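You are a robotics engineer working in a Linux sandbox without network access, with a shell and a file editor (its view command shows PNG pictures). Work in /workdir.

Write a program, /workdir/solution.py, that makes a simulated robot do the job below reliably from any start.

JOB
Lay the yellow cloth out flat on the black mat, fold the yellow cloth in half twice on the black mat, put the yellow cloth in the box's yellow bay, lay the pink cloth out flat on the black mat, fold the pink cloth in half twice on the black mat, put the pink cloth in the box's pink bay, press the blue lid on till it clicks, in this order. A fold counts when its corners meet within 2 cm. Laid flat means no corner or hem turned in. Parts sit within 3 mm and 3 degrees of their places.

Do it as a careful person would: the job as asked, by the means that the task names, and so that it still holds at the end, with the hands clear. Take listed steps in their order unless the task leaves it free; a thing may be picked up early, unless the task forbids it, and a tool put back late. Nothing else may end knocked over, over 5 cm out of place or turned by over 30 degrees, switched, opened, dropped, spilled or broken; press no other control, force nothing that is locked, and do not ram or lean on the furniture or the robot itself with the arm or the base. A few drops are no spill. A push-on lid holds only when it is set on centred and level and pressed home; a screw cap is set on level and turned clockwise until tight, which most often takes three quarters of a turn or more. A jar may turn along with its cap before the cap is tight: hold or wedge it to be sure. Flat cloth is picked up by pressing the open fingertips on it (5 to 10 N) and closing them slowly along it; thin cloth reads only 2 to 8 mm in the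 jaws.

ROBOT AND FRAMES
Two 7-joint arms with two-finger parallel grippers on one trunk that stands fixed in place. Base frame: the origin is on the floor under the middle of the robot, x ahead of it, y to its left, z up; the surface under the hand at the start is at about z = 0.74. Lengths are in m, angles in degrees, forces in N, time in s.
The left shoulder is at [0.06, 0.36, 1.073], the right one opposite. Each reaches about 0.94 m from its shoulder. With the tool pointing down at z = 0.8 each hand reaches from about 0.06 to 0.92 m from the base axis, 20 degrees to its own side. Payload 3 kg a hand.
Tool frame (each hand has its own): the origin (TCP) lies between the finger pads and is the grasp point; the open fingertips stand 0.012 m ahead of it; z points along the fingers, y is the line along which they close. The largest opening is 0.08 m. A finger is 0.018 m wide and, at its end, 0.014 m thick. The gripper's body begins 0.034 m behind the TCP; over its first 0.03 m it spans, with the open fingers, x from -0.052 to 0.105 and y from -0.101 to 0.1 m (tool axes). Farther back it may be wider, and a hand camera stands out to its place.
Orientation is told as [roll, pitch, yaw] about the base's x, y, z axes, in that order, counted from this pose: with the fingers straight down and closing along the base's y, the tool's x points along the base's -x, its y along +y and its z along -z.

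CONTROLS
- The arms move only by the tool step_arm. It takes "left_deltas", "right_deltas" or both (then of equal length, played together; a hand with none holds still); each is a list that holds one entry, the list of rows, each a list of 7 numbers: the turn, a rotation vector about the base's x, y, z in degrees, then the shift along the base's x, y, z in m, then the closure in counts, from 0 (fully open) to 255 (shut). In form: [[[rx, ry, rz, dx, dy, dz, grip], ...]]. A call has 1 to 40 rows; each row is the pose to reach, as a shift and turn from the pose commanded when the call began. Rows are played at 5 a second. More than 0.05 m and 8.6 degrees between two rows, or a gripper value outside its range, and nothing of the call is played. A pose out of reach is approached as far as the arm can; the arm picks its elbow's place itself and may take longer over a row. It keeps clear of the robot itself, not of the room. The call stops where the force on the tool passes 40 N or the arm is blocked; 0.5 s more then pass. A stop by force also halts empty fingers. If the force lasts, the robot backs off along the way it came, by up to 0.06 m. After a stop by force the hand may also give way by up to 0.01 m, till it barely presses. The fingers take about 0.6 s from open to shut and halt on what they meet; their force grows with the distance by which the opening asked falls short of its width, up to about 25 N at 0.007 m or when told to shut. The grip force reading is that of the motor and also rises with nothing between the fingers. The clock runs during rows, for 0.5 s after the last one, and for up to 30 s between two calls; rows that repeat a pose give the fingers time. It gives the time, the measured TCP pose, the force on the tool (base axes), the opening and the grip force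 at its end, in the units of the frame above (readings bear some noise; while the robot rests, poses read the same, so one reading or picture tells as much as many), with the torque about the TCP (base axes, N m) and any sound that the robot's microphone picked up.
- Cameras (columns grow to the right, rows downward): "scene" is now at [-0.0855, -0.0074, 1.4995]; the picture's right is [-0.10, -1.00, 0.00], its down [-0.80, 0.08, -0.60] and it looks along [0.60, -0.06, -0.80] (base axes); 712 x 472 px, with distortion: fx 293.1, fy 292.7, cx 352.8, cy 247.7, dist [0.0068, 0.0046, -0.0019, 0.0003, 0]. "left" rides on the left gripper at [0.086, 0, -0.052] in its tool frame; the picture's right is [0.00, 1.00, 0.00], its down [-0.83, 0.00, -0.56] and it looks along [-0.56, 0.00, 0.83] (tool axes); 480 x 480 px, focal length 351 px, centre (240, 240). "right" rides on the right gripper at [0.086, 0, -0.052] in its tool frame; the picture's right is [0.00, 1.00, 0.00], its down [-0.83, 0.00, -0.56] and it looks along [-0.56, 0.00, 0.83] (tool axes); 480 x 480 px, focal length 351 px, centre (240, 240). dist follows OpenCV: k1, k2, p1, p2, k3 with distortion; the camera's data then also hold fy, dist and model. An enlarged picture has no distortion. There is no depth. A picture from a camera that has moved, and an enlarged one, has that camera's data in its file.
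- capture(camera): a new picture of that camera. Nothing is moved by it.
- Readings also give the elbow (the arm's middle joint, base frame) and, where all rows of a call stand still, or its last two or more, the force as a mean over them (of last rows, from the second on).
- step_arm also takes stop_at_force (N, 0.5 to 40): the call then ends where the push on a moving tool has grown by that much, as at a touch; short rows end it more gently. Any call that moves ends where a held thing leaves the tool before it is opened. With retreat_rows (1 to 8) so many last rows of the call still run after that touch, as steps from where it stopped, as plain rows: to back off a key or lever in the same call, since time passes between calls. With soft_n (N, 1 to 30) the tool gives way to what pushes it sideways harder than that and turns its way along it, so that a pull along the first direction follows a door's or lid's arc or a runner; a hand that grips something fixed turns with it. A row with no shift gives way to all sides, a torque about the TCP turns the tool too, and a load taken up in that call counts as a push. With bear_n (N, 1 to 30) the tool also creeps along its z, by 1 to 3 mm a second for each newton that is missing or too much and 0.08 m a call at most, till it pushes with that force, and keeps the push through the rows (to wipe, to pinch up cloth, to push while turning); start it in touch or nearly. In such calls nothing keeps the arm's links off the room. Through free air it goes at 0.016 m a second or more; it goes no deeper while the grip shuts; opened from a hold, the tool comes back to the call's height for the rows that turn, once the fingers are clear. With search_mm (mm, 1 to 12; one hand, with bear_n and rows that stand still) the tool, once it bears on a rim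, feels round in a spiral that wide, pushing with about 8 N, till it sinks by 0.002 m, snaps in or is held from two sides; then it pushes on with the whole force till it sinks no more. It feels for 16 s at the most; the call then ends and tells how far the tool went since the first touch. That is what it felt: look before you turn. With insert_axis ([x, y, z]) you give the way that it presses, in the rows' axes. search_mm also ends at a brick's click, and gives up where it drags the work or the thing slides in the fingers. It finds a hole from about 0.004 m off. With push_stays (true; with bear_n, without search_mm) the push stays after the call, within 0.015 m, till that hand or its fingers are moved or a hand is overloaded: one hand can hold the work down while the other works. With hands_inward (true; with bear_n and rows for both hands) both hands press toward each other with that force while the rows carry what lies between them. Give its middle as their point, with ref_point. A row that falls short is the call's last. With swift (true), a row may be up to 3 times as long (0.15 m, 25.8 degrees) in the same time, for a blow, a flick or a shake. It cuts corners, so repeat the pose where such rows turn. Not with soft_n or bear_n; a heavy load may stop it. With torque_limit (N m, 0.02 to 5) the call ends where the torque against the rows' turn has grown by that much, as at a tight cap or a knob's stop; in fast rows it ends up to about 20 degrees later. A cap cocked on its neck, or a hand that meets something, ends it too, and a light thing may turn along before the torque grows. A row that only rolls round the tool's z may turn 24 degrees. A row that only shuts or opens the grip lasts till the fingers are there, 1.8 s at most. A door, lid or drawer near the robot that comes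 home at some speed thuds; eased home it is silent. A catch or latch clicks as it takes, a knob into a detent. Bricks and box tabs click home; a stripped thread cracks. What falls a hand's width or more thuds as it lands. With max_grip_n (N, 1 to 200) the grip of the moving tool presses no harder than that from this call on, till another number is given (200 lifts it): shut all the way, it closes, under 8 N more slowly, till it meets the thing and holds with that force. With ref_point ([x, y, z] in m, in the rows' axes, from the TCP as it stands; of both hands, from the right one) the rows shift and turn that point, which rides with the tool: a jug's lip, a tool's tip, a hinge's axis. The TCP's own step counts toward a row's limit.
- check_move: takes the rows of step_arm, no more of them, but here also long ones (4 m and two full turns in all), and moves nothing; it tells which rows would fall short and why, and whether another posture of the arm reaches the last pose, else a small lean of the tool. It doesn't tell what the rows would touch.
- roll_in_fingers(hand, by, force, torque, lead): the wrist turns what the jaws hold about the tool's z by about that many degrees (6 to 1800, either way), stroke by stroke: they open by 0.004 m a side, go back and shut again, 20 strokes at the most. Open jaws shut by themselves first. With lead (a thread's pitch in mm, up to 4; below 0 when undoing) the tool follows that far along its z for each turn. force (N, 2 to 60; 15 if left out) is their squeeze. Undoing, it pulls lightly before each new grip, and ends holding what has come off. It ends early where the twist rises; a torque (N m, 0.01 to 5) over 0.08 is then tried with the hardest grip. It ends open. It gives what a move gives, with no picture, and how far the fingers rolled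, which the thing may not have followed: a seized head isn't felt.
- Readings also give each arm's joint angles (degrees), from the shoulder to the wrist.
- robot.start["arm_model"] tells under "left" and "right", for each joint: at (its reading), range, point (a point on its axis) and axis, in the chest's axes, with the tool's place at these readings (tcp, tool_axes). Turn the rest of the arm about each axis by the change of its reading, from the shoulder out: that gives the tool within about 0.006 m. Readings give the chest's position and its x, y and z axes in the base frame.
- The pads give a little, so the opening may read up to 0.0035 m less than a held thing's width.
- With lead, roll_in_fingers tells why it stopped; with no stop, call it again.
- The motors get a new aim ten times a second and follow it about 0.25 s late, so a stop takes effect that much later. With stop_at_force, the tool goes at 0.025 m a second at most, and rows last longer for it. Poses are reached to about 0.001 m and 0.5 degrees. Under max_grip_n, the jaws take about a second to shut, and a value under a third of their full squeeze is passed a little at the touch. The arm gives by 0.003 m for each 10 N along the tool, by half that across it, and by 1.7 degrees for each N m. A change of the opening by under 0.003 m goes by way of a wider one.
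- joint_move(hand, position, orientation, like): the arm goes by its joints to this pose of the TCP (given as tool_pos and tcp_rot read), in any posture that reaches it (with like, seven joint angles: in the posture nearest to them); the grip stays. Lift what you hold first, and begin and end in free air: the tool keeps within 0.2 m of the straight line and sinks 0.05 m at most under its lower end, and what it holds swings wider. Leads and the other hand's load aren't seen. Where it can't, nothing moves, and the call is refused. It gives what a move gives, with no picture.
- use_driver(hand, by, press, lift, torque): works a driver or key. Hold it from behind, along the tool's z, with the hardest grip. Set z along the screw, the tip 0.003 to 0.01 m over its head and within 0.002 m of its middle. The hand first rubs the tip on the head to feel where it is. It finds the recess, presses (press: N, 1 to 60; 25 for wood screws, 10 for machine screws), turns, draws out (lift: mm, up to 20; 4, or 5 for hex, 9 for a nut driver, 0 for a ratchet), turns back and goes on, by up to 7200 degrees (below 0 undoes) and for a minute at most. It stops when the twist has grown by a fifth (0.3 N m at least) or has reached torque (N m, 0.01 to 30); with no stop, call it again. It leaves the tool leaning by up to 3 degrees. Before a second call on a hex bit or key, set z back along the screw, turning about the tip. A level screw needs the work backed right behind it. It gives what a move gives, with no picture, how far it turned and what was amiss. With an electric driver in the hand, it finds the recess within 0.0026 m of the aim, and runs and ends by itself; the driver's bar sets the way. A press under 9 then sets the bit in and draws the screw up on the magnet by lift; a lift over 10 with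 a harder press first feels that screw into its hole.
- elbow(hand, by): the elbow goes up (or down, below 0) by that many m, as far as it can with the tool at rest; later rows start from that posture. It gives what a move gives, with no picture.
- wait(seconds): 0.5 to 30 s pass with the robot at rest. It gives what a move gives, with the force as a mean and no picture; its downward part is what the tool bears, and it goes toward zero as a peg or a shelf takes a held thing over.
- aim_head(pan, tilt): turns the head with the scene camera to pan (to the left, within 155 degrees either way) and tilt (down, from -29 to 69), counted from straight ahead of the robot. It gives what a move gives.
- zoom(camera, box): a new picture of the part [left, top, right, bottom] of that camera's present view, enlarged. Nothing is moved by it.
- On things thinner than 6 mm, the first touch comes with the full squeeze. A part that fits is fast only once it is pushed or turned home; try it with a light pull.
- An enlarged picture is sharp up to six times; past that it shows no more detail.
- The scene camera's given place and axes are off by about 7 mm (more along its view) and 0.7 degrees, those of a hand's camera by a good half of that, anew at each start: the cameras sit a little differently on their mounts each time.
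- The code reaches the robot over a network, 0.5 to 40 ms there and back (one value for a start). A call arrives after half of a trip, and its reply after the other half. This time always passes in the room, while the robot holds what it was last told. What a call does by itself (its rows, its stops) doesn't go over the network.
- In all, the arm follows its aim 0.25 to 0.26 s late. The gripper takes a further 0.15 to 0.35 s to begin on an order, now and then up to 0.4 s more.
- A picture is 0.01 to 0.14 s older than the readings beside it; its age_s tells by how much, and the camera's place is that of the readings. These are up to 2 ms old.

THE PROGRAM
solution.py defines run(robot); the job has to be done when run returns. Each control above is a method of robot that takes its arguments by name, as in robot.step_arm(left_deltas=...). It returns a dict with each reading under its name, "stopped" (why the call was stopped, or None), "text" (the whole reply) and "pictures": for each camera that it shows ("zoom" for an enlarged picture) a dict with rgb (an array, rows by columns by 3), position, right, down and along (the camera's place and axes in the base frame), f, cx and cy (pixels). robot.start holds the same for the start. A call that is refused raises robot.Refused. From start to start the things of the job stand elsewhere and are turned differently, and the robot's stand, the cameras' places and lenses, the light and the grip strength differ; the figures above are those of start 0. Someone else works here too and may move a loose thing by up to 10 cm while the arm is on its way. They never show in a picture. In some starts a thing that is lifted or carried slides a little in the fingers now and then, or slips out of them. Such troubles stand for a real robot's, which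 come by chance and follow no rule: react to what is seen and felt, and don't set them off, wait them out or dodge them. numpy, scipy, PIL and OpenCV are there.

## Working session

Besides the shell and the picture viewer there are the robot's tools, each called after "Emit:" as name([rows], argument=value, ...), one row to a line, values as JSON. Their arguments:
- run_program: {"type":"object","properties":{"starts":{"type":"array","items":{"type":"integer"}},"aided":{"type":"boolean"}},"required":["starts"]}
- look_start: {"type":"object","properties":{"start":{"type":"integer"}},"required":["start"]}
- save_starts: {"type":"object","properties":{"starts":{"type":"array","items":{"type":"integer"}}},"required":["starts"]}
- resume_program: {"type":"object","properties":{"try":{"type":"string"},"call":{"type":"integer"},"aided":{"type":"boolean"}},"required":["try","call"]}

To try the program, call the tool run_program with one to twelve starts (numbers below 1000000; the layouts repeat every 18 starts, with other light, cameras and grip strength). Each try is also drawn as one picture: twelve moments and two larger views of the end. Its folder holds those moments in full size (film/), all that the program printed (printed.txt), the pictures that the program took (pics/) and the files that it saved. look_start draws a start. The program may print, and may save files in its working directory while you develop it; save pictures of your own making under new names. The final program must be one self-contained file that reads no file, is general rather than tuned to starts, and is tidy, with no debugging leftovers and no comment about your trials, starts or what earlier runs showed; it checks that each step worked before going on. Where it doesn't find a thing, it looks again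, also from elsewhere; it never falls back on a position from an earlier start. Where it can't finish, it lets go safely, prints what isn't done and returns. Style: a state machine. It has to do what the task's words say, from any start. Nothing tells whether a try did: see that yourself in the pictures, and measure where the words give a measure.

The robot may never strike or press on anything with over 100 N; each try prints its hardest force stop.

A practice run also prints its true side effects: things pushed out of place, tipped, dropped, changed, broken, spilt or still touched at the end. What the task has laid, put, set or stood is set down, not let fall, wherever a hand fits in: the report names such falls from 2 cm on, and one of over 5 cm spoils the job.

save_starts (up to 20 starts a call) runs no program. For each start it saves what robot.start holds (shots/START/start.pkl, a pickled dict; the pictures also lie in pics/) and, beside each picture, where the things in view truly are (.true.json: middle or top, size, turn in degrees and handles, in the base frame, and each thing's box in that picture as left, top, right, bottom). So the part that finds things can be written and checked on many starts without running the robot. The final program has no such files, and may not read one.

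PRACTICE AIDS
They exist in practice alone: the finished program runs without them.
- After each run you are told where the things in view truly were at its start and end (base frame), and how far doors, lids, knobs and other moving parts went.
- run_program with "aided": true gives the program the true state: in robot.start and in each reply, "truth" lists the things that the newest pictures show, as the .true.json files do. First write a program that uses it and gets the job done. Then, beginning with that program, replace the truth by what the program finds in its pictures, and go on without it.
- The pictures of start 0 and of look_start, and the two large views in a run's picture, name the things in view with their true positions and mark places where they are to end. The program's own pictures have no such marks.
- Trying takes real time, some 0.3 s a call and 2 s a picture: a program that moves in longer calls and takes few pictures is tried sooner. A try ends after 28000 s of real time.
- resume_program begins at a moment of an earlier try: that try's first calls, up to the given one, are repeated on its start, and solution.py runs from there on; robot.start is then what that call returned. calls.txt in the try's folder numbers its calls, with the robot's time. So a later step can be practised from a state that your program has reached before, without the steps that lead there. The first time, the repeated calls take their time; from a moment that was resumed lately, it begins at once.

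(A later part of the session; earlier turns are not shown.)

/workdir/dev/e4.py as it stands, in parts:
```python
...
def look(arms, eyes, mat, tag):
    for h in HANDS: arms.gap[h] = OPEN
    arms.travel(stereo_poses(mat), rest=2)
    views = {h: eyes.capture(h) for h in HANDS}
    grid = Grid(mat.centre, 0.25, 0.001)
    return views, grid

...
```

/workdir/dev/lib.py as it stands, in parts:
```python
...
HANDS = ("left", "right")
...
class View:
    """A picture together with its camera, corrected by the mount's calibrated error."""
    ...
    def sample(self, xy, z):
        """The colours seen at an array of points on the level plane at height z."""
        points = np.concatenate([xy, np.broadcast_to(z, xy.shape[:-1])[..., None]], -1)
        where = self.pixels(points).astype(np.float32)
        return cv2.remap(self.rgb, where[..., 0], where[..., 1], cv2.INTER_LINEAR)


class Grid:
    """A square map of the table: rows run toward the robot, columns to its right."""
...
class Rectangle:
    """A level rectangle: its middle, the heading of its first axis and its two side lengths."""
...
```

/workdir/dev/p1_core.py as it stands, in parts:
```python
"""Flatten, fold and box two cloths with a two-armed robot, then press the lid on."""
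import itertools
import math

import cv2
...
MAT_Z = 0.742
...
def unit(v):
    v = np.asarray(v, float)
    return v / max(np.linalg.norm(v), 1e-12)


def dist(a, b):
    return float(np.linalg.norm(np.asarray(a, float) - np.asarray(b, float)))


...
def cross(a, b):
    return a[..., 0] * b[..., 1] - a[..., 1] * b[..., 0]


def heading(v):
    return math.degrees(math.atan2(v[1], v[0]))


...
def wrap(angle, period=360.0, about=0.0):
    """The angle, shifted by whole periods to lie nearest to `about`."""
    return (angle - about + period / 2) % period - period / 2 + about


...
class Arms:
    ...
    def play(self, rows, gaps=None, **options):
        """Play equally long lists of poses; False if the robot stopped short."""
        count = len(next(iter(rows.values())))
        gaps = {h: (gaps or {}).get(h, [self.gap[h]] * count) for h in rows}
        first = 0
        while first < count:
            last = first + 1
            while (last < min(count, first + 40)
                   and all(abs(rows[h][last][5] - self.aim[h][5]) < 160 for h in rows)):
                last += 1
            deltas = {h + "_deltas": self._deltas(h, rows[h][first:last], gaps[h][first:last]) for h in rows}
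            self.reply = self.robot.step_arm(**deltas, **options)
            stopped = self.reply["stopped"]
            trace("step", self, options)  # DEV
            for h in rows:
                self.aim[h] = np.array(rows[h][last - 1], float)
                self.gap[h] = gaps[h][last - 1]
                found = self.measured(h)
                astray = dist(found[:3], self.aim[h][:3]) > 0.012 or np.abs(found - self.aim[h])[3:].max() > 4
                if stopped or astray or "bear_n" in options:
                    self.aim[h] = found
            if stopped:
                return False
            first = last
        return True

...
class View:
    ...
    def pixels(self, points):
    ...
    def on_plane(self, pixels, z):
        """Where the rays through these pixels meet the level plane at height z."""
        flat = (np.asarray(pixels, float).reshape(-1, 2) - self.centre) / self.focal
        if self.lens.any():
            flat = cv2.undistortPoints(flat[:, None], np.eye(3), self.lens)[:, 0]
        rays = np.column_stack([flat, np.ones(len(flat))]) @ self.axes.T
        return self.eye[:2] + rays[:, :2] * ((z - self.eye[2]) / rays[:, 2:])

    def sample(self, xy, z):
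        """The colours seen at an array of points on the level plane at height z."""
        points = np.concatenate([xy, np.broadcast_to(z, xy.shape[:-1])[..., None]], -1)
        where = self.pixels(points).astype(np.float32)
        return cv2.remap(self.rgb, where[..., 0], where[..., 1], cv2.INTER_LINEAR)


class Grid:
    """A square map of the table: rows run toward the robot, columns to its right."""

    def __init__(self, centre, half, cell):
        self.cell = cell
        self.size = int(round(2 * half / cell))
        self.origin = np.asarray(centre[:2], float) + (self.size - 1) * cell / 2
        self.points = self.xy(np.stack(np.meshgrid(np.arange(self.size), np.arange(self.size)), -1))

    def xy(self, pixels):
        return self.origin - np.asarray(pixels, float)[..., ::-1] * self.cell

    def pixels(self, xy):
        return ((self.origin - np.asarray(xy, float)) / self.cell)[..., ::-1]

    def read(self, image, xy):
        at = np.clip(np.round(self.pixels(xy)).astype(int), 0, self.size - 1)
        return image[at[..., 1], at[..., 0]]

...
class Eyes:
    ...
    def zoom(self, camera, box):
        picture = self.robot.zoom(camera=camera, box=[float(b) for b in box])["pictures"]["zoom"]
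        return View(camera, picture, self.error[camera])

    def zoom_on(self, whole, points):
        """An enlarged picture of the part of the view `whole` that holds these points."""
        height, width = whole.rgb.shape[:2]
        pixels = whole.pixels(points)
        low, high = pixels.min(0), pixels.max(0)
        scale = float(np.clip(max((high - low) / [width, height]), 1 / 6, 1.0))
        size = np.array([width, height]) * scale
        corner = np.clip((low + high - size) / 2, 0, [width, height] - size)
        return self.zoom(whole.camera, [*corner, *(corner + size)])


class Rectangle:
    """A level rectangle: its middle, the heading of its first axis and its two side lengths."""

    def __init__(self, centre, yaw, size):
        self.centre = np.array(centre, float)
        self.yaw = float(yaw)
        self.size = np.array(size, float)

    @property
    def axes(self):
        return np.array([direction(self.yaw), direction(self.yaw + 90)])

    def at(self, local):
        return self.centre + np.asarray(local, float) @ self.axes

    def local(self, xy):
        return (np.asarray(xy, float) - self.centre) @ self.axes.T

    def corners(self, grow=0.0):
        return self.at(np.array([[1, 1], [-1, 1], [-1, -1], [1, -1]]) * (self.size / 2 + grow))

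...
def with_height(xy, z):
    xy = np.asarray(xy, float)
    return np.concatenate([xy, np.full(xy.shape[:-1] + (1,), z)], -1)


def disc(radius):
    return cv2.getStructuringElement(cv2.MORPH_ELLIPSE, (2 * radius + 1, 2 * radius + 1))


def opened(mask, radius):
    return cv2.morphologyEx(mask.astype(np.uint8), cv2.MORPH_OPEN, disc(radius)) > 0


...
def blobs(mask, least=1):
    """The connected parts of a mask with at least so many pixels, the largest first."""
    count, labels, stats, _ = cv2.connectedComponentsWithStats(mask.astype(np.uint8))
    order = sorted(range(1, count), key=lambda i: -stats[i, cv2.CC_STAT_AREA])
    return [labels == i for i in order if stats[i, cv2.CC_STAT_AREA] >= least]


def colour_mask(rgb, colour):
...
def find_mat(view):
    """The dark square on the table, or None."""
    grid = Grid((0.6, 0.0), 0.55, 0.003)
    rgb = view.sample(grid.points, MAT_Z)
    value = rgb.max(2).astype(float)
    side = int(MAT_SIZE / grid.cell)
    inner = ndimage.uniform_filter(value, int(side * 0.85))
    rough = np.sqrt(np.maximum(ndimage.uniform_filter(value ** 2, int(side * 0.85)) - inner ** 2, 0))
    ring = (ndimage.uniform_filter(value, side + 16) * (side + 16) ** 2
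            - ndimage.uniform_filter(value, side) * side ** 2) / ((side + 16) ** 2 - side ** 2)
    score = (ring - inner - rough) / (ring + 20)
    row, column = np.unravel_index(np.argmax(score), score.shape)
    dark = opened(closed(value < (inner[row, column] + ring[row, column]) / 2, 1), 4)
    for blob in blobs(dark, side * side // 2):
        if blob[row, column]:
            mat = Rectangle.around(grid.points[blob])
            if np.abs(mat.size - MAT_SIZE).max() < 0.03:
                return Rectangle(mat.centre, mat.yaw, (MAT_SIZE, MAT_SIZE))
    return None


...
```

View /workdir/dev/m.png

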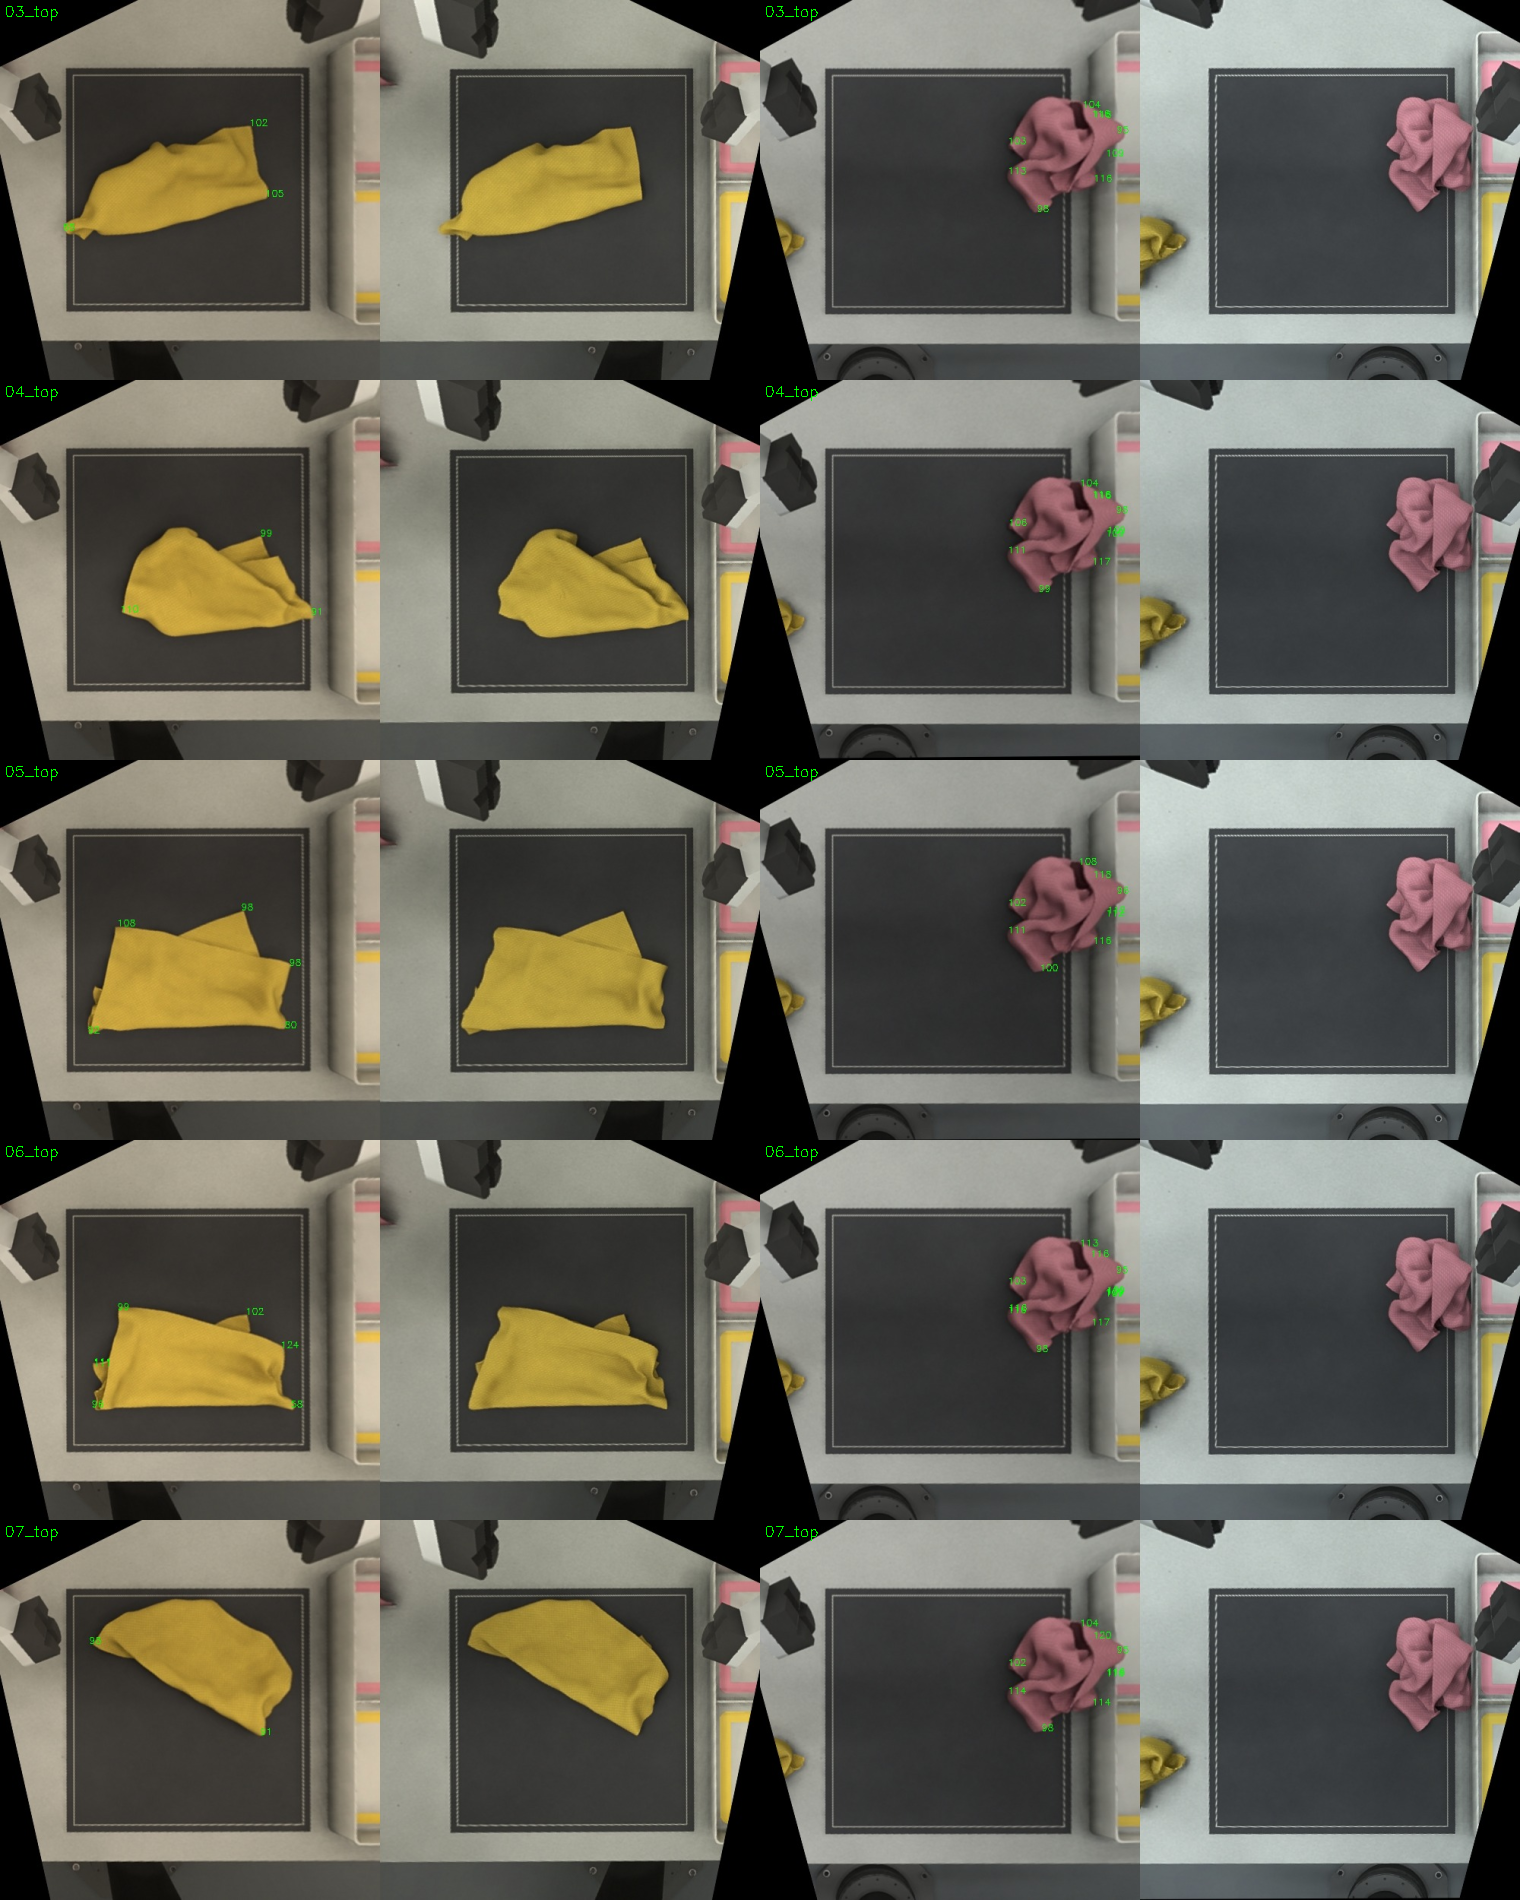

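```bash
cd /workdir/runs; sed -n '7,18p' 006_start3/printed.txt | cut -c1-330; echo; sed -n '7,12p' 006_start2/printed.txt | cut -c1-200
cd ../dev; cat > load.py <<'EOF'
import pickle, cv2, numpy as np
import lib
def load(path):
    def back(o):
        if isinstance(o, tuple) and len(o) == 2 and o[0] == 'View':
            v = lib.View.__new__(lib.View); v.__dict__.update(o[1]); v.rgb = cv2.imdecode(v.rgb, 1); return v
        if isinstance(o, tuple) and len(o) == 2 and o[0] == 'Rect':
            v = lib.Rectangle.__new__(lib.Rectangle); v.__dict__.update(o[1]); return v
        if isinstance(o, (list, tuple)): return [back(i) for i in o]
        if isinstance(o, dict): return {k: back(v) for k, v in o.items()}
        return o
    return back(pickle.load(open(path, 'rb')))
def show(im, name='m'): cv2.imwrite(f'/workdir/dev/{name}.png', im[..., ::-1] if im.ndim == 3 else im)
EOF
python3 -c "
from load import *; from lib import *
d=load('../runs/006_start2/05_look.pkl'); e=load('../runs/006_start3/03_look.pkl')
z=d['zooms']['left']; print(z.rgb.shape,z.focal)
g=Grid(d['mat'].centre+[-0.03,0],0.15,0.0004); a=np.hstack([d['zooms'][h].sample(g.points,0.744)[100:600] for h in HANDS])
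g=Grid(e['mat'].centre+[0.04,-0.1],0.15,0.0004); b=np.hstack([e['zooms'][h].sample(g.points,0.744)[100:600] for h in HANDS])
show(np.vstack([a,b]))
"
```

```text
   . t=8.9 L [0.673, 0.312, 1.03] [0, 9, 0] F[0, 0, 0] w0.0802 g0 R [0.451, -0.298, 1.052] [0, 0, 0] F[0, 0, 0] w0.0801 g0 {'swift': True} 
saved 02_heap real 11
   . t=10.3 L [0.717, 0.252, 0.816] [0, 0, 47] F[1, -1, 0] w0.0400 g0 R [0.451, -0.299, 1.052] [0, 0, 0] F[0, 0, 1] w0.0801 g0 {'swift': True} 
   . t=11.6 L [0.716, 0.254, 0.759] [0, 0, 46] F[0, 0, 1] w0.0400 g0 R [0.451, -0.298, 1.052] [0, 0, 0] F[0, 1, 0] w0.0801 g0  
   . t=17.9 L [0.716, 0.255, 0.755] [0, 0, 47] F[-4, 2, 6] w0.0042 g4 R [0.451, -0.298, 1.052] [0, 0, 0] F[1, 1, 0] w0.0801 g0 {'bear_n': 7} 
   . t=20.6 L [0.598, -0.034, 1.129] [0, 0, -71] F[0, 0, 0] w0.0025 g25 R [0.451, -0.298, 1.052] [0, 0, 0] F[0, 0, 0] w0.0801 g0 {'swift': True} 
   . t=22.5 L [0.592, -0.028, 1.126] [0, 0, -71] F[0, -1, -1] w0.0025 g25 R [0.451, -0.298, 1.052] [0, 0, 0] F[0, -1, 1] w0.0801 g0 {'swift': True} 
   . t=24.4 L [0.633, -0.146, 1.107] [0, 0, -71] F[-1, 0, 0] w0.0025 g25 R [0.451, -0.298, 1.052] [0, 0, 0] F[1, 0, 0] w0.0801 g0   left hand out of reach, approached as far as the arm can: row 4 (row 4: the arm is stretched; short by 0.029 m and 0.0 degrees)
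   . t=25.6 L [0.633, -0.146, 1.107] [0, 0, -71] F[0, 0, -1] w0.0356 g0 R [0.451, -0.298, 1.052] [0, 0, 0] F[0, -1, -1] w0.0801 g0  
   . t=26.3 L [0.633, -0.145, 1.109] [0, 0, -71] F[0, 0, 0] w0.0356 g0 R [0.451, -0.298, 1.052] [0, 0, 0] F[0, 0, 0] w0.0801 g0   left hand out of reach, approached as far as the arm can: row 1 (row 1: the arm is stretched; short by 0.03 m and 0.0 degrees)
   . t=28.6 L [0.577, 0.085, 1.038] [-24, 25, 0] F[0, 0, -1] w0.0798 g0 R [0.577, -0.148, 1.044] [24, 25, 0] F[0, 0, 1] w0.0801 g0 {'swift': True} 
saved 03_look real 42

   . t=8.9 L [0.418, 0.344, 1.008] [0, 34, 0] F[0, 0, 0] w0.0798 g0 R [0.449, -0.299, 1.051] [0, 0, 0] F[0, 0, 1] w0.0799 g0 {'swift': True} 
saved 02_heap real 11
   . t=11.1 L [0.352, 0.429, 0.825] [0, 0, -80] F[0, 1, 0] w0.0398 g0 R [0.449, -0.299, 1.051] [0, 0, 0] F[0, 0, 0] w0.0799 g0 {'swift': True} 
   . t=12.7 L [0.353, 0.428, 0.76] [0, 0, -80] F[0, -1, 0] w0.0398 g0 R [0.449, -0.299, 1.051] [0, 0, 0] F[0, -1, 0] w0.0799 g0  
   . t=14.3 L [0.347, 0.427, 0.754] [-1, 0, -80] F[0, -1, 4] w0.0225 g0 R [0.449, -0.299, 1.051] [0, 0, 0] F[-1, 0, 0] w0.0799 g0 {'bear_n': 7} STOP:stopped in row 5 (left hand): the force on the tool
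   . t=18.3 L [0.498, 0.022, 1.128] [1, 0, -70] F[0, 0, 0] w0.0046 g8 R [0.449, -0.298, 1.051] [0, 0, 0] F[0, 1, 0] w0.0799 g0 {'swift': True}  stops so far: 1, the hardest at 55 N
(480, 480, 3) [474.6 474.6]
```

View /workdir/dev/m.png

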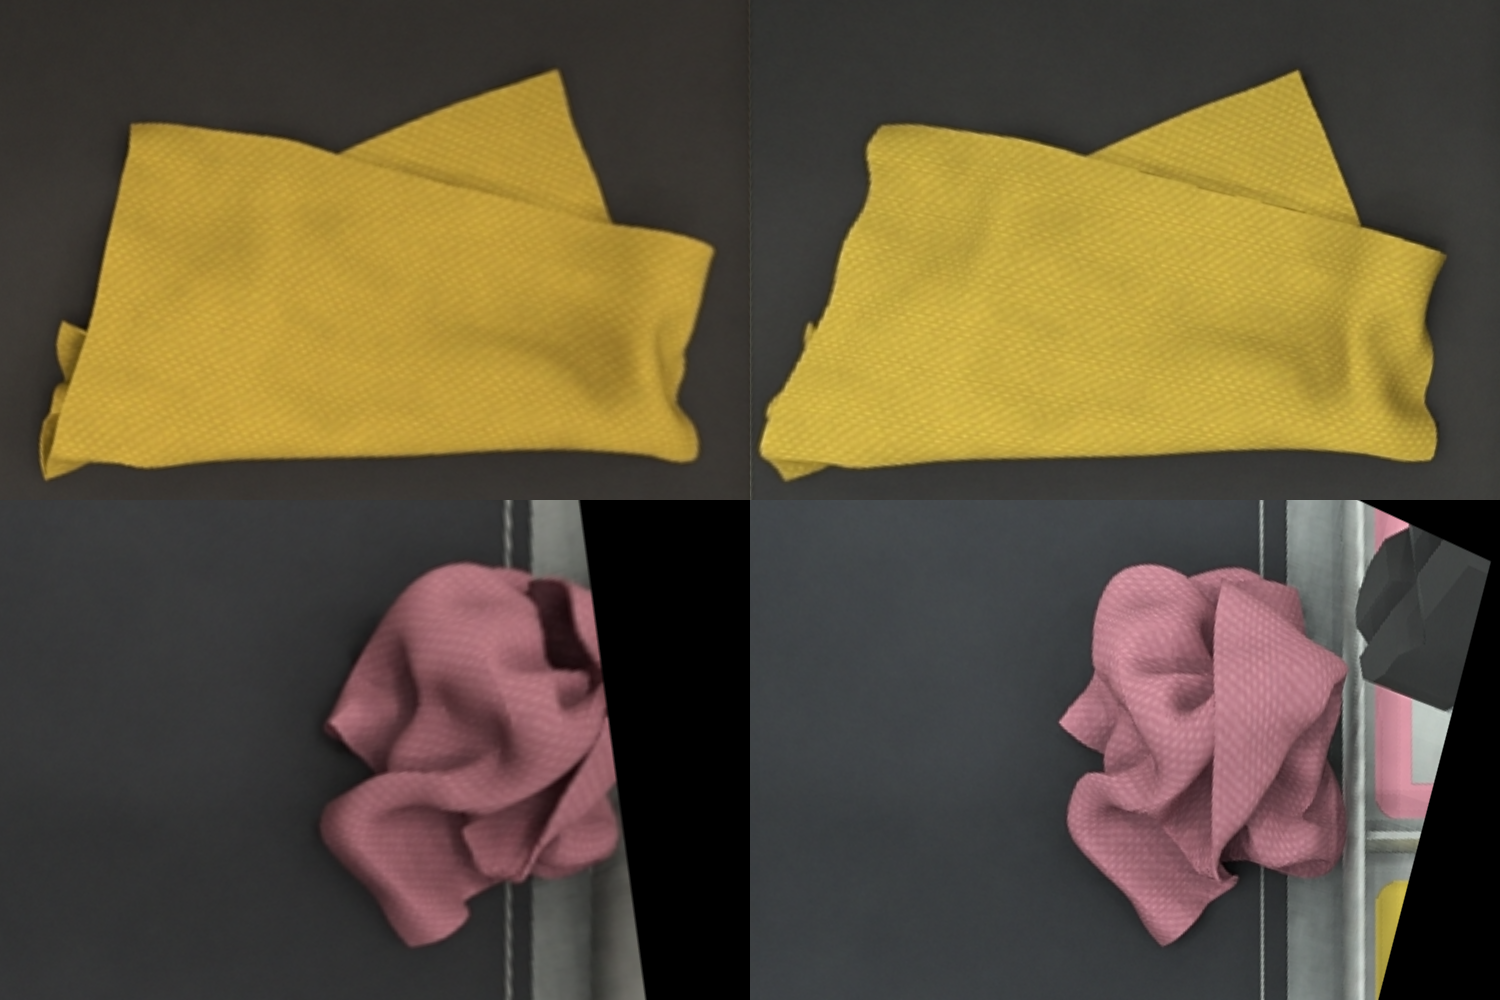

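```bash
cd /workdir/dev; cat > t1.py <<'EOF'
from load import *; from lib import *
import time
def hp(v):
    g = cv2.cvtColor(v.rgb, cv2.COLOR_RGB2GRAY).astype(np.float32)
    return g
def sweep(views, grid, hs, col):
    ims = []
    n = grid.size
    gray = [np.log(hp(v) + 5) for v in views]
    ms = [colour_mask(v.rgb, col).astype(np.float32) for v in views]
    cost = []
    for h in hs:
        f = []; M = []
        for v, g, m in zip(views, gray, ms):
            w = v.pixels(with_height(grid.points, MAT_Z + h)).astype(np.float32)
            a = cv2.remap(g, w[..., 0], w[..., 1], cv2.INTER_LINEAR)
            M.append(cv2.remap(m, w[..., 0], w[..., 1], cv2.INTER_LINEAR))
            f.append(cv2.GaussianBlur(a, (0, 0), 0.8) - cv2.GaussianBlur(a, (0, 0), 5))
        B = lambda x: cv2.GaussianBlur(x, (0, 0), 4)
        ncc = B(f[0] * f[1]) / np.sqrt(B(f[0] ** 2) * B(f[1] ** 2) + 1e-10)
        cost.append(1 - ncc)
    return np.array(cost)
out = []
for f, off in (('006_start2/05', (-0.03, 0)), ('006_start2/04', (0, -0.02))):
    d = load(f'../runs/{f}_look.pkl'); g = Grid(d['mat'].centre + off, 0.15, 0.0006)
    hs = np.arange(0, 0.04, 0.0006); t = time.time()
    c = sweep([d['zooms'][h] for h in HANDS], g, hs, 'yellow'); print(time.time() - t)
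    H = hs[c.argmin(0)]
    out.append(np.hstack([d['zooms']['right'].sample(g.points, 0.744), cv2.applyColorMap(np.clip(H / 0.03 * 255, 0, 255).astype(np.uint8), cv2.COLORMAP_TURBO)[..., ::-1], cv2.cvtColor(np.clip((1 - c.min(0)) * 255, 0, 255).astype(np.uint8), cv2.COLOR_GRAY2RGB)])[80:420])
d = load('../runs/006_start2/05_look.pkl'); e = load('../runs/006_start3/03_look.pkl')
sp = []
for dd, c, z in ((d, (-0.035, 0.03), 0.746), (d, (0.04, -0.06), 0.743), (e, (0.03, -0.165), 0.78)):
  for h in HANDS:
    g = Grid(dd['mat'].centre + c, 0.016, 0.0005); a = cv2.cvtColor(dd['zooms'][h].sample(g.points, z), cv2.COLOR_RGB2GRAY).astype(np.float32)
    a = a - cv2.GaussianBlur(a, (0, 0), 5); F = np.abs(np.fft.fftshift(np.fft.fft2(a * np.outer(np.hanning(64), np.hanning(64)), (250, 250))))
    sp.append(np.vstack([cv2.resize(np.clip(128 + a * 15, 0, 255), (250, 250), interpolation=cv2.INTER_CUBIC), F / F.max() * 255]).astype(np.uint8))
out.append(cv2.cvtColor(np.hstack(sp), cv2.COLOR_GRAY2RGB))
show(np.vstack(out))
EOF
python3 t1.py
```

```text
7.6159303188323975
8.648237466812134
```

View /workdir/dev/m.png

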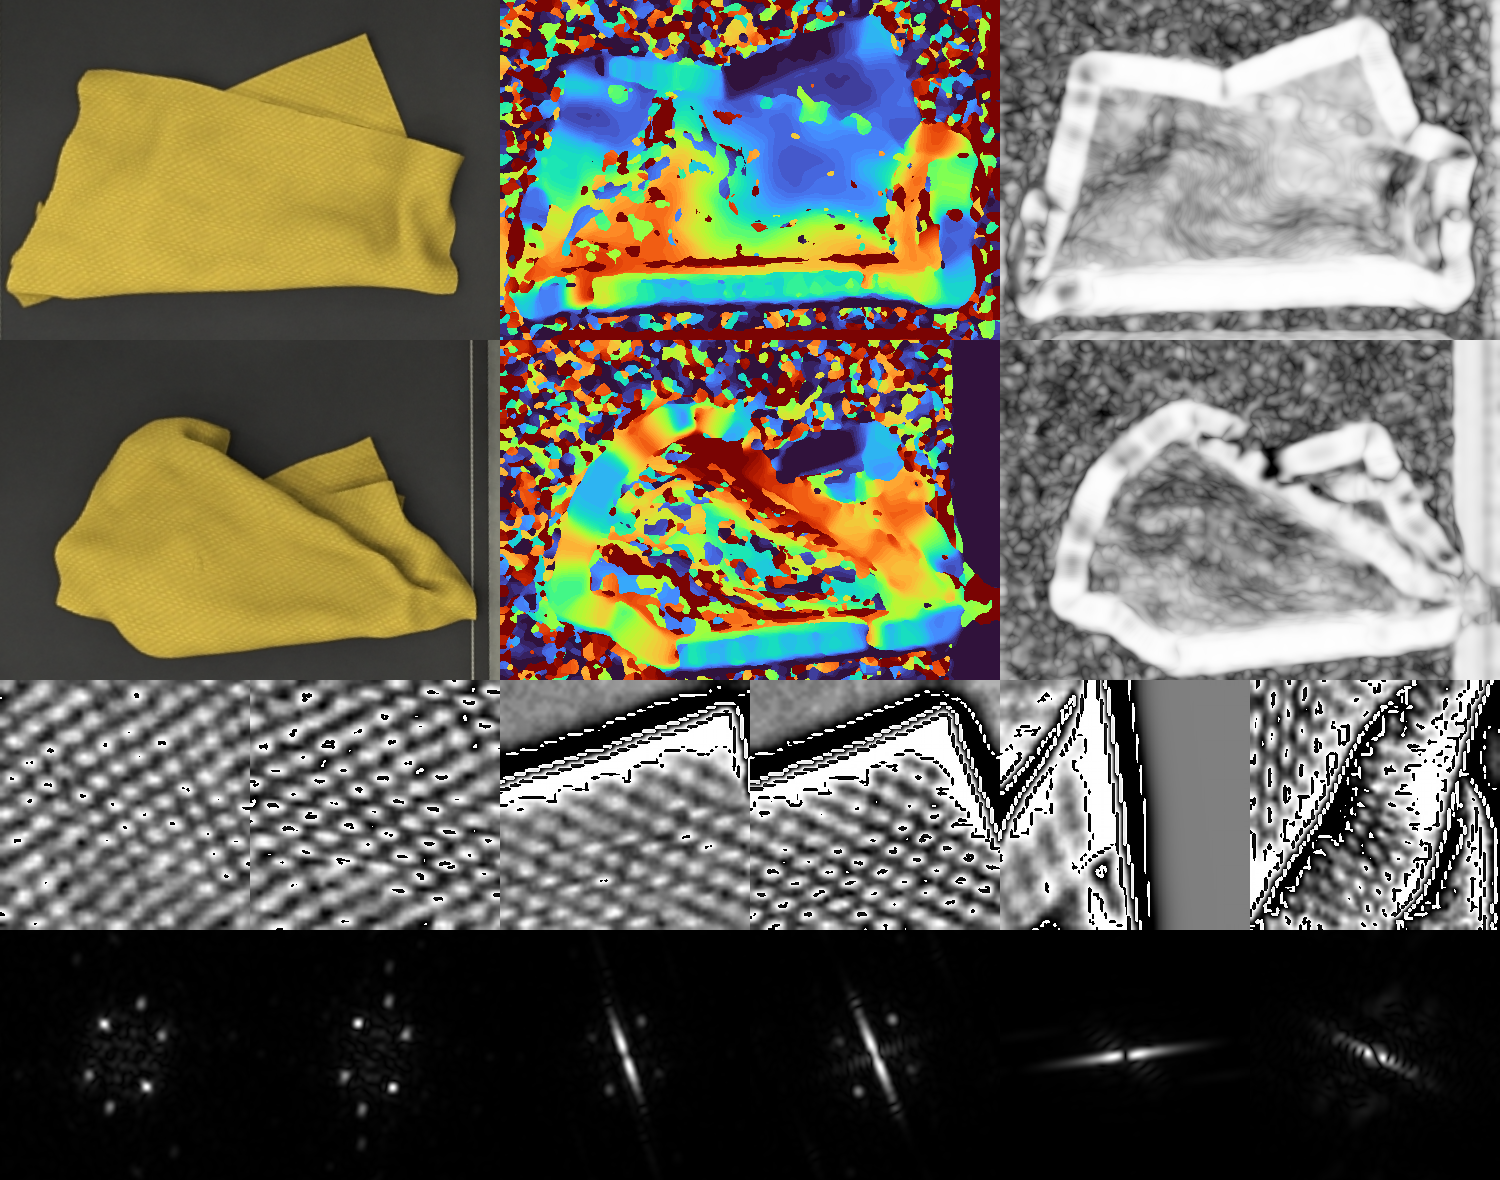

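```bash
cd /workdir/dev && python3 - <<'EOF'
s = open('p1_core.py').read()
s = s.replace('''import itertools
import math
''', '''import functools
import itertools
import math
''')
s = s.replace('''            stopped = self.reply["stopped"]
''', '''            stopped = bool(self.reply["stopped"]) or "out of reach" in self.reply["text"]
''')
s = s.replace('''        return cv2.remap(self.rgb, where[..., 0], where[..., 1], cv2.INTER_LINEAR)
''', '''        return cv2.remap(self.rgb, where[..., 0], where[..., 1], cv2.INTER_LINEAR)

    def from_above(self, grid, z, image=None):
        """The picture (or an image of its size) redrawn on a map of the level plane at height z."""
        image = self.rgb if image is None else image
        if self.lens.any():
            where = self.pixels(with_height(grid.points, z)).astype(np.float32)
            return cv2.remap(image, where[..., 0], where[..., 1], cv2.INTER_LINEAR)
        to_world = np.column_stack([[0, -grid.cell, 0], [-grid.cell, 0, 0], [*grid.origin, z] - self.eye])
        lens = np.array([[self.focal[0], 0, self.centre[0]], [0, self.focal[1], self.centre[1]], [0, 0, 1]])
        return cv2.warpPerspective(image, lens @ self.axes.T @ to_world, (grid.size, grid.size),
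                                   flags=cv2.INTER_LINEAR | cv2.WARP_INVERSE_MAP)

    def raised(self, xy, z_from, z_to):
        """Points seen on one level plane, moved along their rays to another."""
        return self.eye[:2] + (xy - self.eye[:2]) * (self.eye[2] - z_to) / (self.eye[2] - z_from)
''')
s = s.replace('''        self.points = self.xy(np.stack(np.meshgrid(np.arange(self.size), np.arange(self.size)), -1))
''', '''
    @functools.cached_property
    def points(self):
        return self.xy(np.stack(np.meshgrid(np.arange(self.size), np.arange(self.size)), -1))

    def cells(self, mask):
        return self.xy(np.argwhere(mask)[:, ::-1])
''')
s = s.replace('''        return self.zoom(whole.camera, [*corner, *(corner + size)])
''', '''        return self.zoom(whole.camera, [*corner, *(corner + size)])

    def sharpen(self, whole, mask, factor=3):
        """A hand camera's view at a finer scale, pieced together from enlargements of the masked part."""
        fine = copy.copy(whole)
        fine.rgb = cv2.resize(whole.rgb, None, fx=factor, fy=factor, interpolation=cv2.INTER_CUBIC)
        fine.focal, fine.centre = whole.focal * factor, (whole.centre + 0.5) * factor - 0.5
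        size = len(mask) // factor
        wanted = cv2.dilate(mask.astype(np.uint8), disc(4)) > 0
        starts = []
        for used in (np.flatnonzero(wanted.any(0)), np.flatnonzero(wanted.any(1))):
            low, span = used[0], used[-1] + 1 - used[0]
            count = math.ceil(span / size)
            row = low + (span - count * size) // 2 + size * np.arange(count)
            starts.append(np.clip(row, 0, len(mask) - size))
        for left, top in itertools.product(*starts):
            if mask[top:top + size, left:left + size].any():
                tile = self.zoom(whole.camera, [left, top, left + size, top + size])
                target = fine.rgb[top * factor:(top + size) * factor, left * factor:(left + size) * factor]
                piece = cv2.resize(tile.rgb, target.shape[1::-1]).astype(np.float32)
                target[:] = np.clip(piece * (target.mean((0, 1)) / piece.mean((0, 1))), 0, 255)
        return fine
''')
s = s.replace('import functools', 'import copy\nimport functools')
s = s.replace("rgb = view.sample(grid.points, MAT_Z)\n    value", "rgb = view.from_above(grid, MAT_Z)\n    value")
open('p1_core.py', 'w').write(s)
EOF
cat > p2_cloth.py <<'EOF'


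# ---------------------------------------------------------------- seeing a cloth

def cloth_mask(view, colour, cell):
    """The cloth in a picture whose pixels are `cell` wide; thin marks of its colour are left out."""
    mask = colour_mask(view.rgb, colour)
    cores = blobs(opened(mask, max(2, round(0.011 / cell))))
    if not cores:
        return None
    return next(blob for blob in blobs(opened(mask, 1)) if (blob & cores[0]).any())


def outline(mask, grid, spacing=0.001):
    """The mask's outer edge as evenly spaced points, anticlockwise seen from above."""
    edge = max(cv2.findContours(mask.astype(np.uint8), cv2.RETR_EXTERNAL, cv2.CHAIN_APPROX_NONE)[0], key=len)
    points = ndimage.gaussian_filter1d(grid.xy(edge[:, 0]), 1.0, axis=0, mode="wrap")
    if cross(points, np.roll(points, -1, 0)).sum() < 0:
        points = points[::-1]
    points = np.vstack([points, points[:1]])
    length = np.concatenate([[0], np.cumsum(np.linalg.norm(np.diff(points, axis=0), axis=1))])
    at = np.arange(0, length[-1], spacing)
    return np.column_stack([np.interp(at, length, points[:, k]) for k in range(2)])


def inner_angles(points, arm):
    """The angle inside an anticlockwise outline at each point, between chords `arm` points long."""
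    ahead, behind = np.roll(points, -arm, 0) - points, np.roll(points, arm, 0) - points
    return np.degrees(np.arctan2(cross(ahead, behind), (ahead * behind).sum(1))) % 360


def fit_line(points):
    """Middle, direction (from first to last point) and scatter of the best line through the points."""
    middle = points.mean(0)
    _, spread, axes = np.linalg.svd(points - middle, full_matrices=False)
    return middle, axes[0] * np.sign(axes[0] @ (points[-1] - points[0])), spread[1] / math.sqrt(len(points))


class Tip:
    """A point where the cloth's outline juts out: a real corner, or merely the end of a fold."""

    def __init__(self, xy, height):
        self.xy, self.height = xy, height
        self.out = self.edges = self.signs = None
        self.belief = 0.0


class Sight:
    """A cloth as two views from different places show it."""

    def __init__(self, views, colour):
        self.views, self.colour = views, colour
        self.masks, seen = [], []
        for view in views:
            mask = cloth_mask(view, colour, (view.eye[2] - MAT_Z) / view.focal[0])
            self.masks.append(mask.astype(np.uint8) * 255)
            seen.append(view.on_plane(np.argwhere(mask)[::50, ::-1], MAT_Z))
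        low, high = np.vstack(seen).min(0), np.vstack(seen).max(0)
        self.grid = Grid((low + high) / 2, min(max(high - low) / 2, 0.35) + 0.02, 0.0005)
        self.shadows = [v.from_above(self.grid, MAT_Z, m) > 127 for v, m in zip(views, self.masks)]
        self.outlines = [outline(shadow, self.grid) for shadow in self.shadows]
        self.cover = np.zeros_like(self.shadows[0])
        for height in (0.001, 0.004, 0.008, 0.012, 0.017, 0.023):
            self.cover |= self.slice(self.grid, height)
        self.footprint = self.slice(self.grid, 0.002)
        self.area = self.footprint.sum() * self.grid.cell ** 2
        self.centre = self.grid.cells(self.cover).mean(0)

    def slice(self, grid, height):
        """Where both views allow cloth at this height over the mat."""
        first, second = (v.from_above(grid, MAT_Z + height, m) > 127 for v, m in zip(self.views, self.masks))
        return first & second

    def height_of(self, index, xy):
        """The height at which a bit of outline, seen at xy on the mat's plane in one view, fits the other."""
        view = self.views[index]
        heights = np.arange(0.0, 0.05, 0.0007)
        misfits = []
        for height in heights:
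            grid = Grid(view.raised(xy, MAT_Z, MAT_Z + height), 0.007, 0.0005)
            first, second = (v.from_above(grid, MAT_Z + height, m) for v, m in zip(self.views, self.masks))
            misfits.append(cv2.absdiff(first, second).mean() / 255 + 0.5 * height)
        return heights[np.argmin(misfits)]

    @functools.cached_property
    def tips(self):
        found = []
        for index, points in enumerate(self.outlines):
            angles = (inner_angles(points, 5) + inner_angles(points, 14)) / 2
            for k in np.flatnonzero((angles == ndimage.minimum_filter1d(angles, 21, mode="wrap")) & (angles < 140)):
                found.append((angles[k], index, points[k]))
        tips = []
        for _, index, xy in sorted(found, key=lambda f: f[0]):
            height = self.height_of(index, xy)
            tip = Tip(self.views[index].raised(xy, MAT_Z, MAT_Z + height), height)
            if all(dist(tip.xy, other.xy) > 0.012 for other in tips):
                self.judge(tip)
                tips.append(tip)
        return tips

    def judge(self, tip):
        """Measure the tip's shape, shading and weave, and weigh how likely it is a real corner."""
        looks = [self.examine(index, tip) for index in range(2)]
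        tip.edges = [unit(looks[0][0][k] + looks[1][0][k]) for k in range(2)]
        near = self.grid.cells(self.cover[::1, ::1])[::7]
        near = near[np.linalg.norm(near - tip.xy, axis=1) < 0.03]
        tip.out = unit(tip.xy - near.mean(0)) if len(near) else -unit(sum(tip.edges))
        tip.signs = {name: np.array([look[1][name] for look in looks]) for name in looks[0][1]}
        tip.belief = corner_belief(tip)

    def examine(self, index, tip):
        view, z = self.views[index], MAT_Z + tip.height
        points = view.raised(self.outlines[index], MAT_Z, z)
        angles = inner_angles(points, 5)
        k = int(np.argmin(np.linalg.norm(points - tip.xy, axis=1) * 12000 + angles))
        grid = Grid(points[k], 0.04, 0.0005)
        inside = view.from_above(grid, z, self.masks[index]) > 127
        grey = np.log(view.from_above(grid, z).astype(np.float32).sum(2) + 10)
        depth = ndimage.distance_transform_edt(inside) * grid.cell
        core = (depth > 0.0013).astype(np.float32)

        def smooth(sigma):
            return cv2.GaussianBlur(grey * core, (0, 0), sigma) / (cv2.GaussianBlur(core, (0, 0), sigma) + 1e-6)

        weave = np.clip(grey - smooth(3.0), -0.06, 0.06) * core
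        creases = np.abs(smooth(2.5) - smooth(7.0)) * (depth > 0.003)
        radius = np.linalg.norm(grid.points - points[k], axis=2)
        frequency = np.fft.fftfreq(grid.size, grid.cell)
        waves = -frequency[:, None] - 1j * frequency[None, :]
        ring = (np.abs(waves) > 1 / 0.0041) & (np.abs(waves) < 1 / 0.0027)

        edges, lines, signs = [], [], {"scatter": [], "agree": [], "dimming": [], "bend": []}
        for sense in (1, -1):
            arm = points[(k + sense * np.arange(40)) % len(points)]
            lines.append(fit_line(arm[3:13]))
            middle, along, scatter = fit_line(arm[2:24])
            edges.append(along)
            offset = grid.points - middle
            beside = np.exp(-0.5 * ((offset @ along - 0.004) / 0.009) ** 2 - 0.5 * (cross(along, offset) / 0.007) ** 2)
            power = np.abs(np.fft.fft2(weave * beside))[ring] ** 2
            turn = np.angle(waves[ring]) - math.radians(heading(along))
            signs["agree"].append(-(power * np.cos(4 * turn)).sum() / (power.sum() + 1e-9))
            rim, field = beside * (depth > 0.0013) * (depth < 0.003), beside * (depth > 0.006) * (depth < 0.01)
            signs["dimming"].append((grey * field).sum() / (field.sum() + 1e-6) - (grey * rim).sum() / (rim.sum() + 1e-6)
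                                    if field.sum() > 1 else 0.0)
            signs["scatter"].append(scatter)
            signs["bend"].append(sense * wrap(heading(arm[-1] - arm[20]) - heading(arm[15] - arm[2])))
        (first, u, _), (second, v, _) = lines
        opening = cross(u, v)
        meeting = first + u * cross(second - first, v) / opening if abs(opening) > 0.2 else points[k] + 0.005
        signs["bluntness"] = min(np.linalg.norm(points - meeting, axis=1).min(), 0.005)
        signs["angle"] = (heading(edges[1]) - heading(edges[0])) % 360
        signs["point"] = angles[k]
        signs["shift"] = dist(points[k], tip.xy)
        signs["creases"] = np.percentile(creases[(radius < 0.035) & inside], 95) if inside.any() else 0.1
        return edges, signs


def corner_belief(tip):
    s = tip.signs
    score = (1.0 - max(abs(s["angle"].mean() - 90) - 8, 0) / 10 - (s["bluntness"].mean() - 0.0007) / 0.0005
             + 3.0 * s["agree"].mean(0).min() + 1.0 * s["agree"].mean() - 25 * max(s["dimming"].mean(0).max() - 0.03, 0))
    return 1 / (1 + math.exp(-np.clip(score, -20, 20)))
EOF
cat > p9_draw.py <<'EOF'


def draw_sight(sight, marks=(), centre=None, half=0.2, cell=0.0008):
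    grid = Grid(sight.centre if centre is None else centre, half, cell)
    im = sight.views[1].from_above(grid, MAT_Z + 0.005).copy()
    for i, t in enumerate(sight.tips):
        v = sight.views[1]
        p = grid.pixels(v.raised(t.xy, MAT_Z + t.height, MAT_Z + 0.005)); q = grid.pixels(v.raised(t.xy + t.out * 0.02, MAT_Z + t.height, MAT_Z + 0.005))
        col = (0, 255, 0) if t.belief > 0.5 else (0, 200, 255)
        cv2.line(im, tuple((p + (q - p) * 0.15).astype(int)), tuple((p + (q - p) * 0.5).astype(int)), col, 1)
        cv2.putText(im, "%d:%d" % (i, min(99, t.belief * 100)), tuple((q + [-16, 5]).astype(int)), 0, 0.45, col, 1, cv2.LINE_AA)
    for m in marks:
        cv2.circle(im, tuple(grid.pixels(m[:2]).astype(int)), 5, (255, 0, 0), 2)
    return im
EOF
cat > mk.sh <<'EOF'
#!/bin/bash
cd /workdir/dev
cat $(ls p[1-7]_*.py) p0_dev.py p9_draw.py > lib.py
if [ -n "$1" ]; then cat lib.py $1 > ../solution.py; else cat lib.py p8_run.py > ../solution.py; fi
python3 -m py_compile ../solution.py
EOF
chmod +x mk.sh; ./mk.sh e4.py; cat > t2.py <<'EOF'
from load import *; from lib import *
import time
np.set_printoptions(precision=2, suppress=True, linewidth=200)
ims = []
for f in (3, 4, 5, 6):
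    d = load(f'../runs/006_start2/0{f}_look.pkl'); t0 = time.time()
    s = Sight([d['zooms'][h] for h in HANDS], 'yellow'); s.tips; print(f, time.time() - t0, s.area)
    for i, t in enumerate(s.tips):
        g = t.signs
        print(i, 'h%.0f' % (t.height * 1000), 'ang', g['angle'].round(), 'pt', g['point'].round(), 'blunt', g['bluntness'] * 1000, 'agree', g['agree'].mean(0), 'dim', g['dimming'].mean(0), 'cr %.3f' % g['creases'].mean(), 'p %.2f' % t.belief)
    ims.append(draw_sight(s, half=0.17)[70:-70])
show(np.vstack([np.hstack(ims[:2]), np.hstack(ims[2:])]))
EOF
python3 t2.py
```

```text
3 0.5381262302398682 0.02332225
0 h15 ang [55. 49.] pt [163. 120.] blunt [3.97 4.34] agree [-0.07  0.05] dim [0.09 0.09] cr 0.093 p 0.00
1 h0 ang [123. 151.] pt [115. 147.] blunt [0.99 0.45] agree [ 0.29 -0.11] dim [0.16 0.07] cr 0.075 p 0.00
2 h15 ang [ 99. 100.] pt [145. 121.] blunt [0.89 1.13] agree [ 0.16 -0.15] dim [0.05 0.22] cr 0.041 p 0.01
3 h6 ang [93. 99.] pt [139. 125.] blunt [1.6  1.27] agree [0.1  0.07] dim [0.06 0.1 ] cr 0.036 p 0.14
4 h7 ang [122. 136.] pt [144. 148.] blunt [2.07 1.1 ] agree [-0.5   0.15] dim [0.23 0.24] cr 0.051 p 0.00
4 0.4755702018737793 0.02426975
0 h13 ang [78. 89.] pt [136. 111.] blunt [3.19 0.97] agree [ 0.25 -0.19] dim [0.16 0.11] cr 0.081 p 0.00
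1 h8 ang [93. 91.] pt [130. 115.] blunt [1.66 1.77] agree [0.1  0.02] dim [0.1  0.13] cr 0.109 p 0.03
2 h12 ang [ 99. 107.] pt [123. 128.] blunt [1.5  1.54] agree [ 0.16 -0.13] dim [0.07 0.13] cr 0.023 p 0.02
3 h10 ang [168. 118.] pt [154. 129.] blunt [0.89 1.82] agree [-0.34 -0.27] dim [0.11 0.28] cr 0.080 p 0.00
4 h20 ang [147. 175.] pt [137. 157.] blunt [1.22 1.55] agree [ 0.36 -0.27] dim [0.11 0.31] cr 0.088 p 0.00
5 0.6062748432159424 0.030959249999999997
0 h10 ang [72. 99.] pt [117. 144.] blunt [2.2  1.02] agree [-0.16 -0.34] dim [0.19 0.17] cr 0.089 p 0.00
1 h4 ang [140. 178.] pt [104. 149.] blunt [1.28 0.35] agree [-0.18 -0.15] dim [0.12 0.2 ] cr 0.067 p 0.00
2 h13 ang [98. 92.] pt [132. 120.] blunt [1.17 1.81] agree [-0.27 -0.19] dim [0.15 0.26] cr 0.031 p 0.00
3 h8 ang [86. 90.] pt [137. 124.] blunt [2.9  1.76] agree [0.04 0.08] dim [0.11 0.1 ] cr 0.017 p 0.02
4 h9 ang [61. 76.] pt [134. 125.] blunt [2.99 1.66] agree [ 0.02 -0.15] dim [0.1  0.11] cr 0.054 p 0.00
5 h5 ang [99. 95.] pt [123. 154.] blunt [1.37 1.71] agree [-0.04  0.3 ] dim [0.1  0.12] cr 0.019 p 0.05
6 h17 ang [ 93. 110.] pt [179. 133.] blunt [0.9  0.58] agree [-0.12 -0.06] dim [0.16 0.21] cr 0.090 p 0.01
6 0.6084637641906738 0.026769499999999998
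0 h18 ang [38. 61.] pt [109. 108.] blunt [3.36 2.36] agree [ 0.08 -0.18] dim [0.11 0.1 ] cr 0.111 p 0.00
1 h1 ang [ 83. 139.] pt [106. 129.] blunt [1.05 1.23] agree [ 0.  -0.3] dim [0.03 0.11] cr 0.091 p 0.01
2 h17 ang [88. 75.] pt [114. 126.] blunt [2.6  2.55] agree [ 0.09 -0.22] dim [ 0.01 -0.05] cr 0.109 p 0.03
3 h13 ang [89. 94.] pt [133. 116.] blunt [2.08 1.18] agree [ 0.1  -0.11] dim [0.02 0.14] cr 0.108 p 0.02
4 h4 ang [91. 93.] pt [122. 148.] blunt [1.35 1.51] agree [-0.02  0.19] dim [0.12 0.2 ] cr 0.036 p 0.01
5 h13 ang [157. 170.] pt [122. 181.] blunt [0.7 5. ] agree [-0.18 -0.14] dim [-0.06  0.07] cr 0.105 p 0.00
6 h19 ang [120. 117.] pt [153. 146.] blunt [0.51 1.66] agree [-0.11 -0.66] dim [0.14 0.3 ] cr 0.074 p 0.00
```

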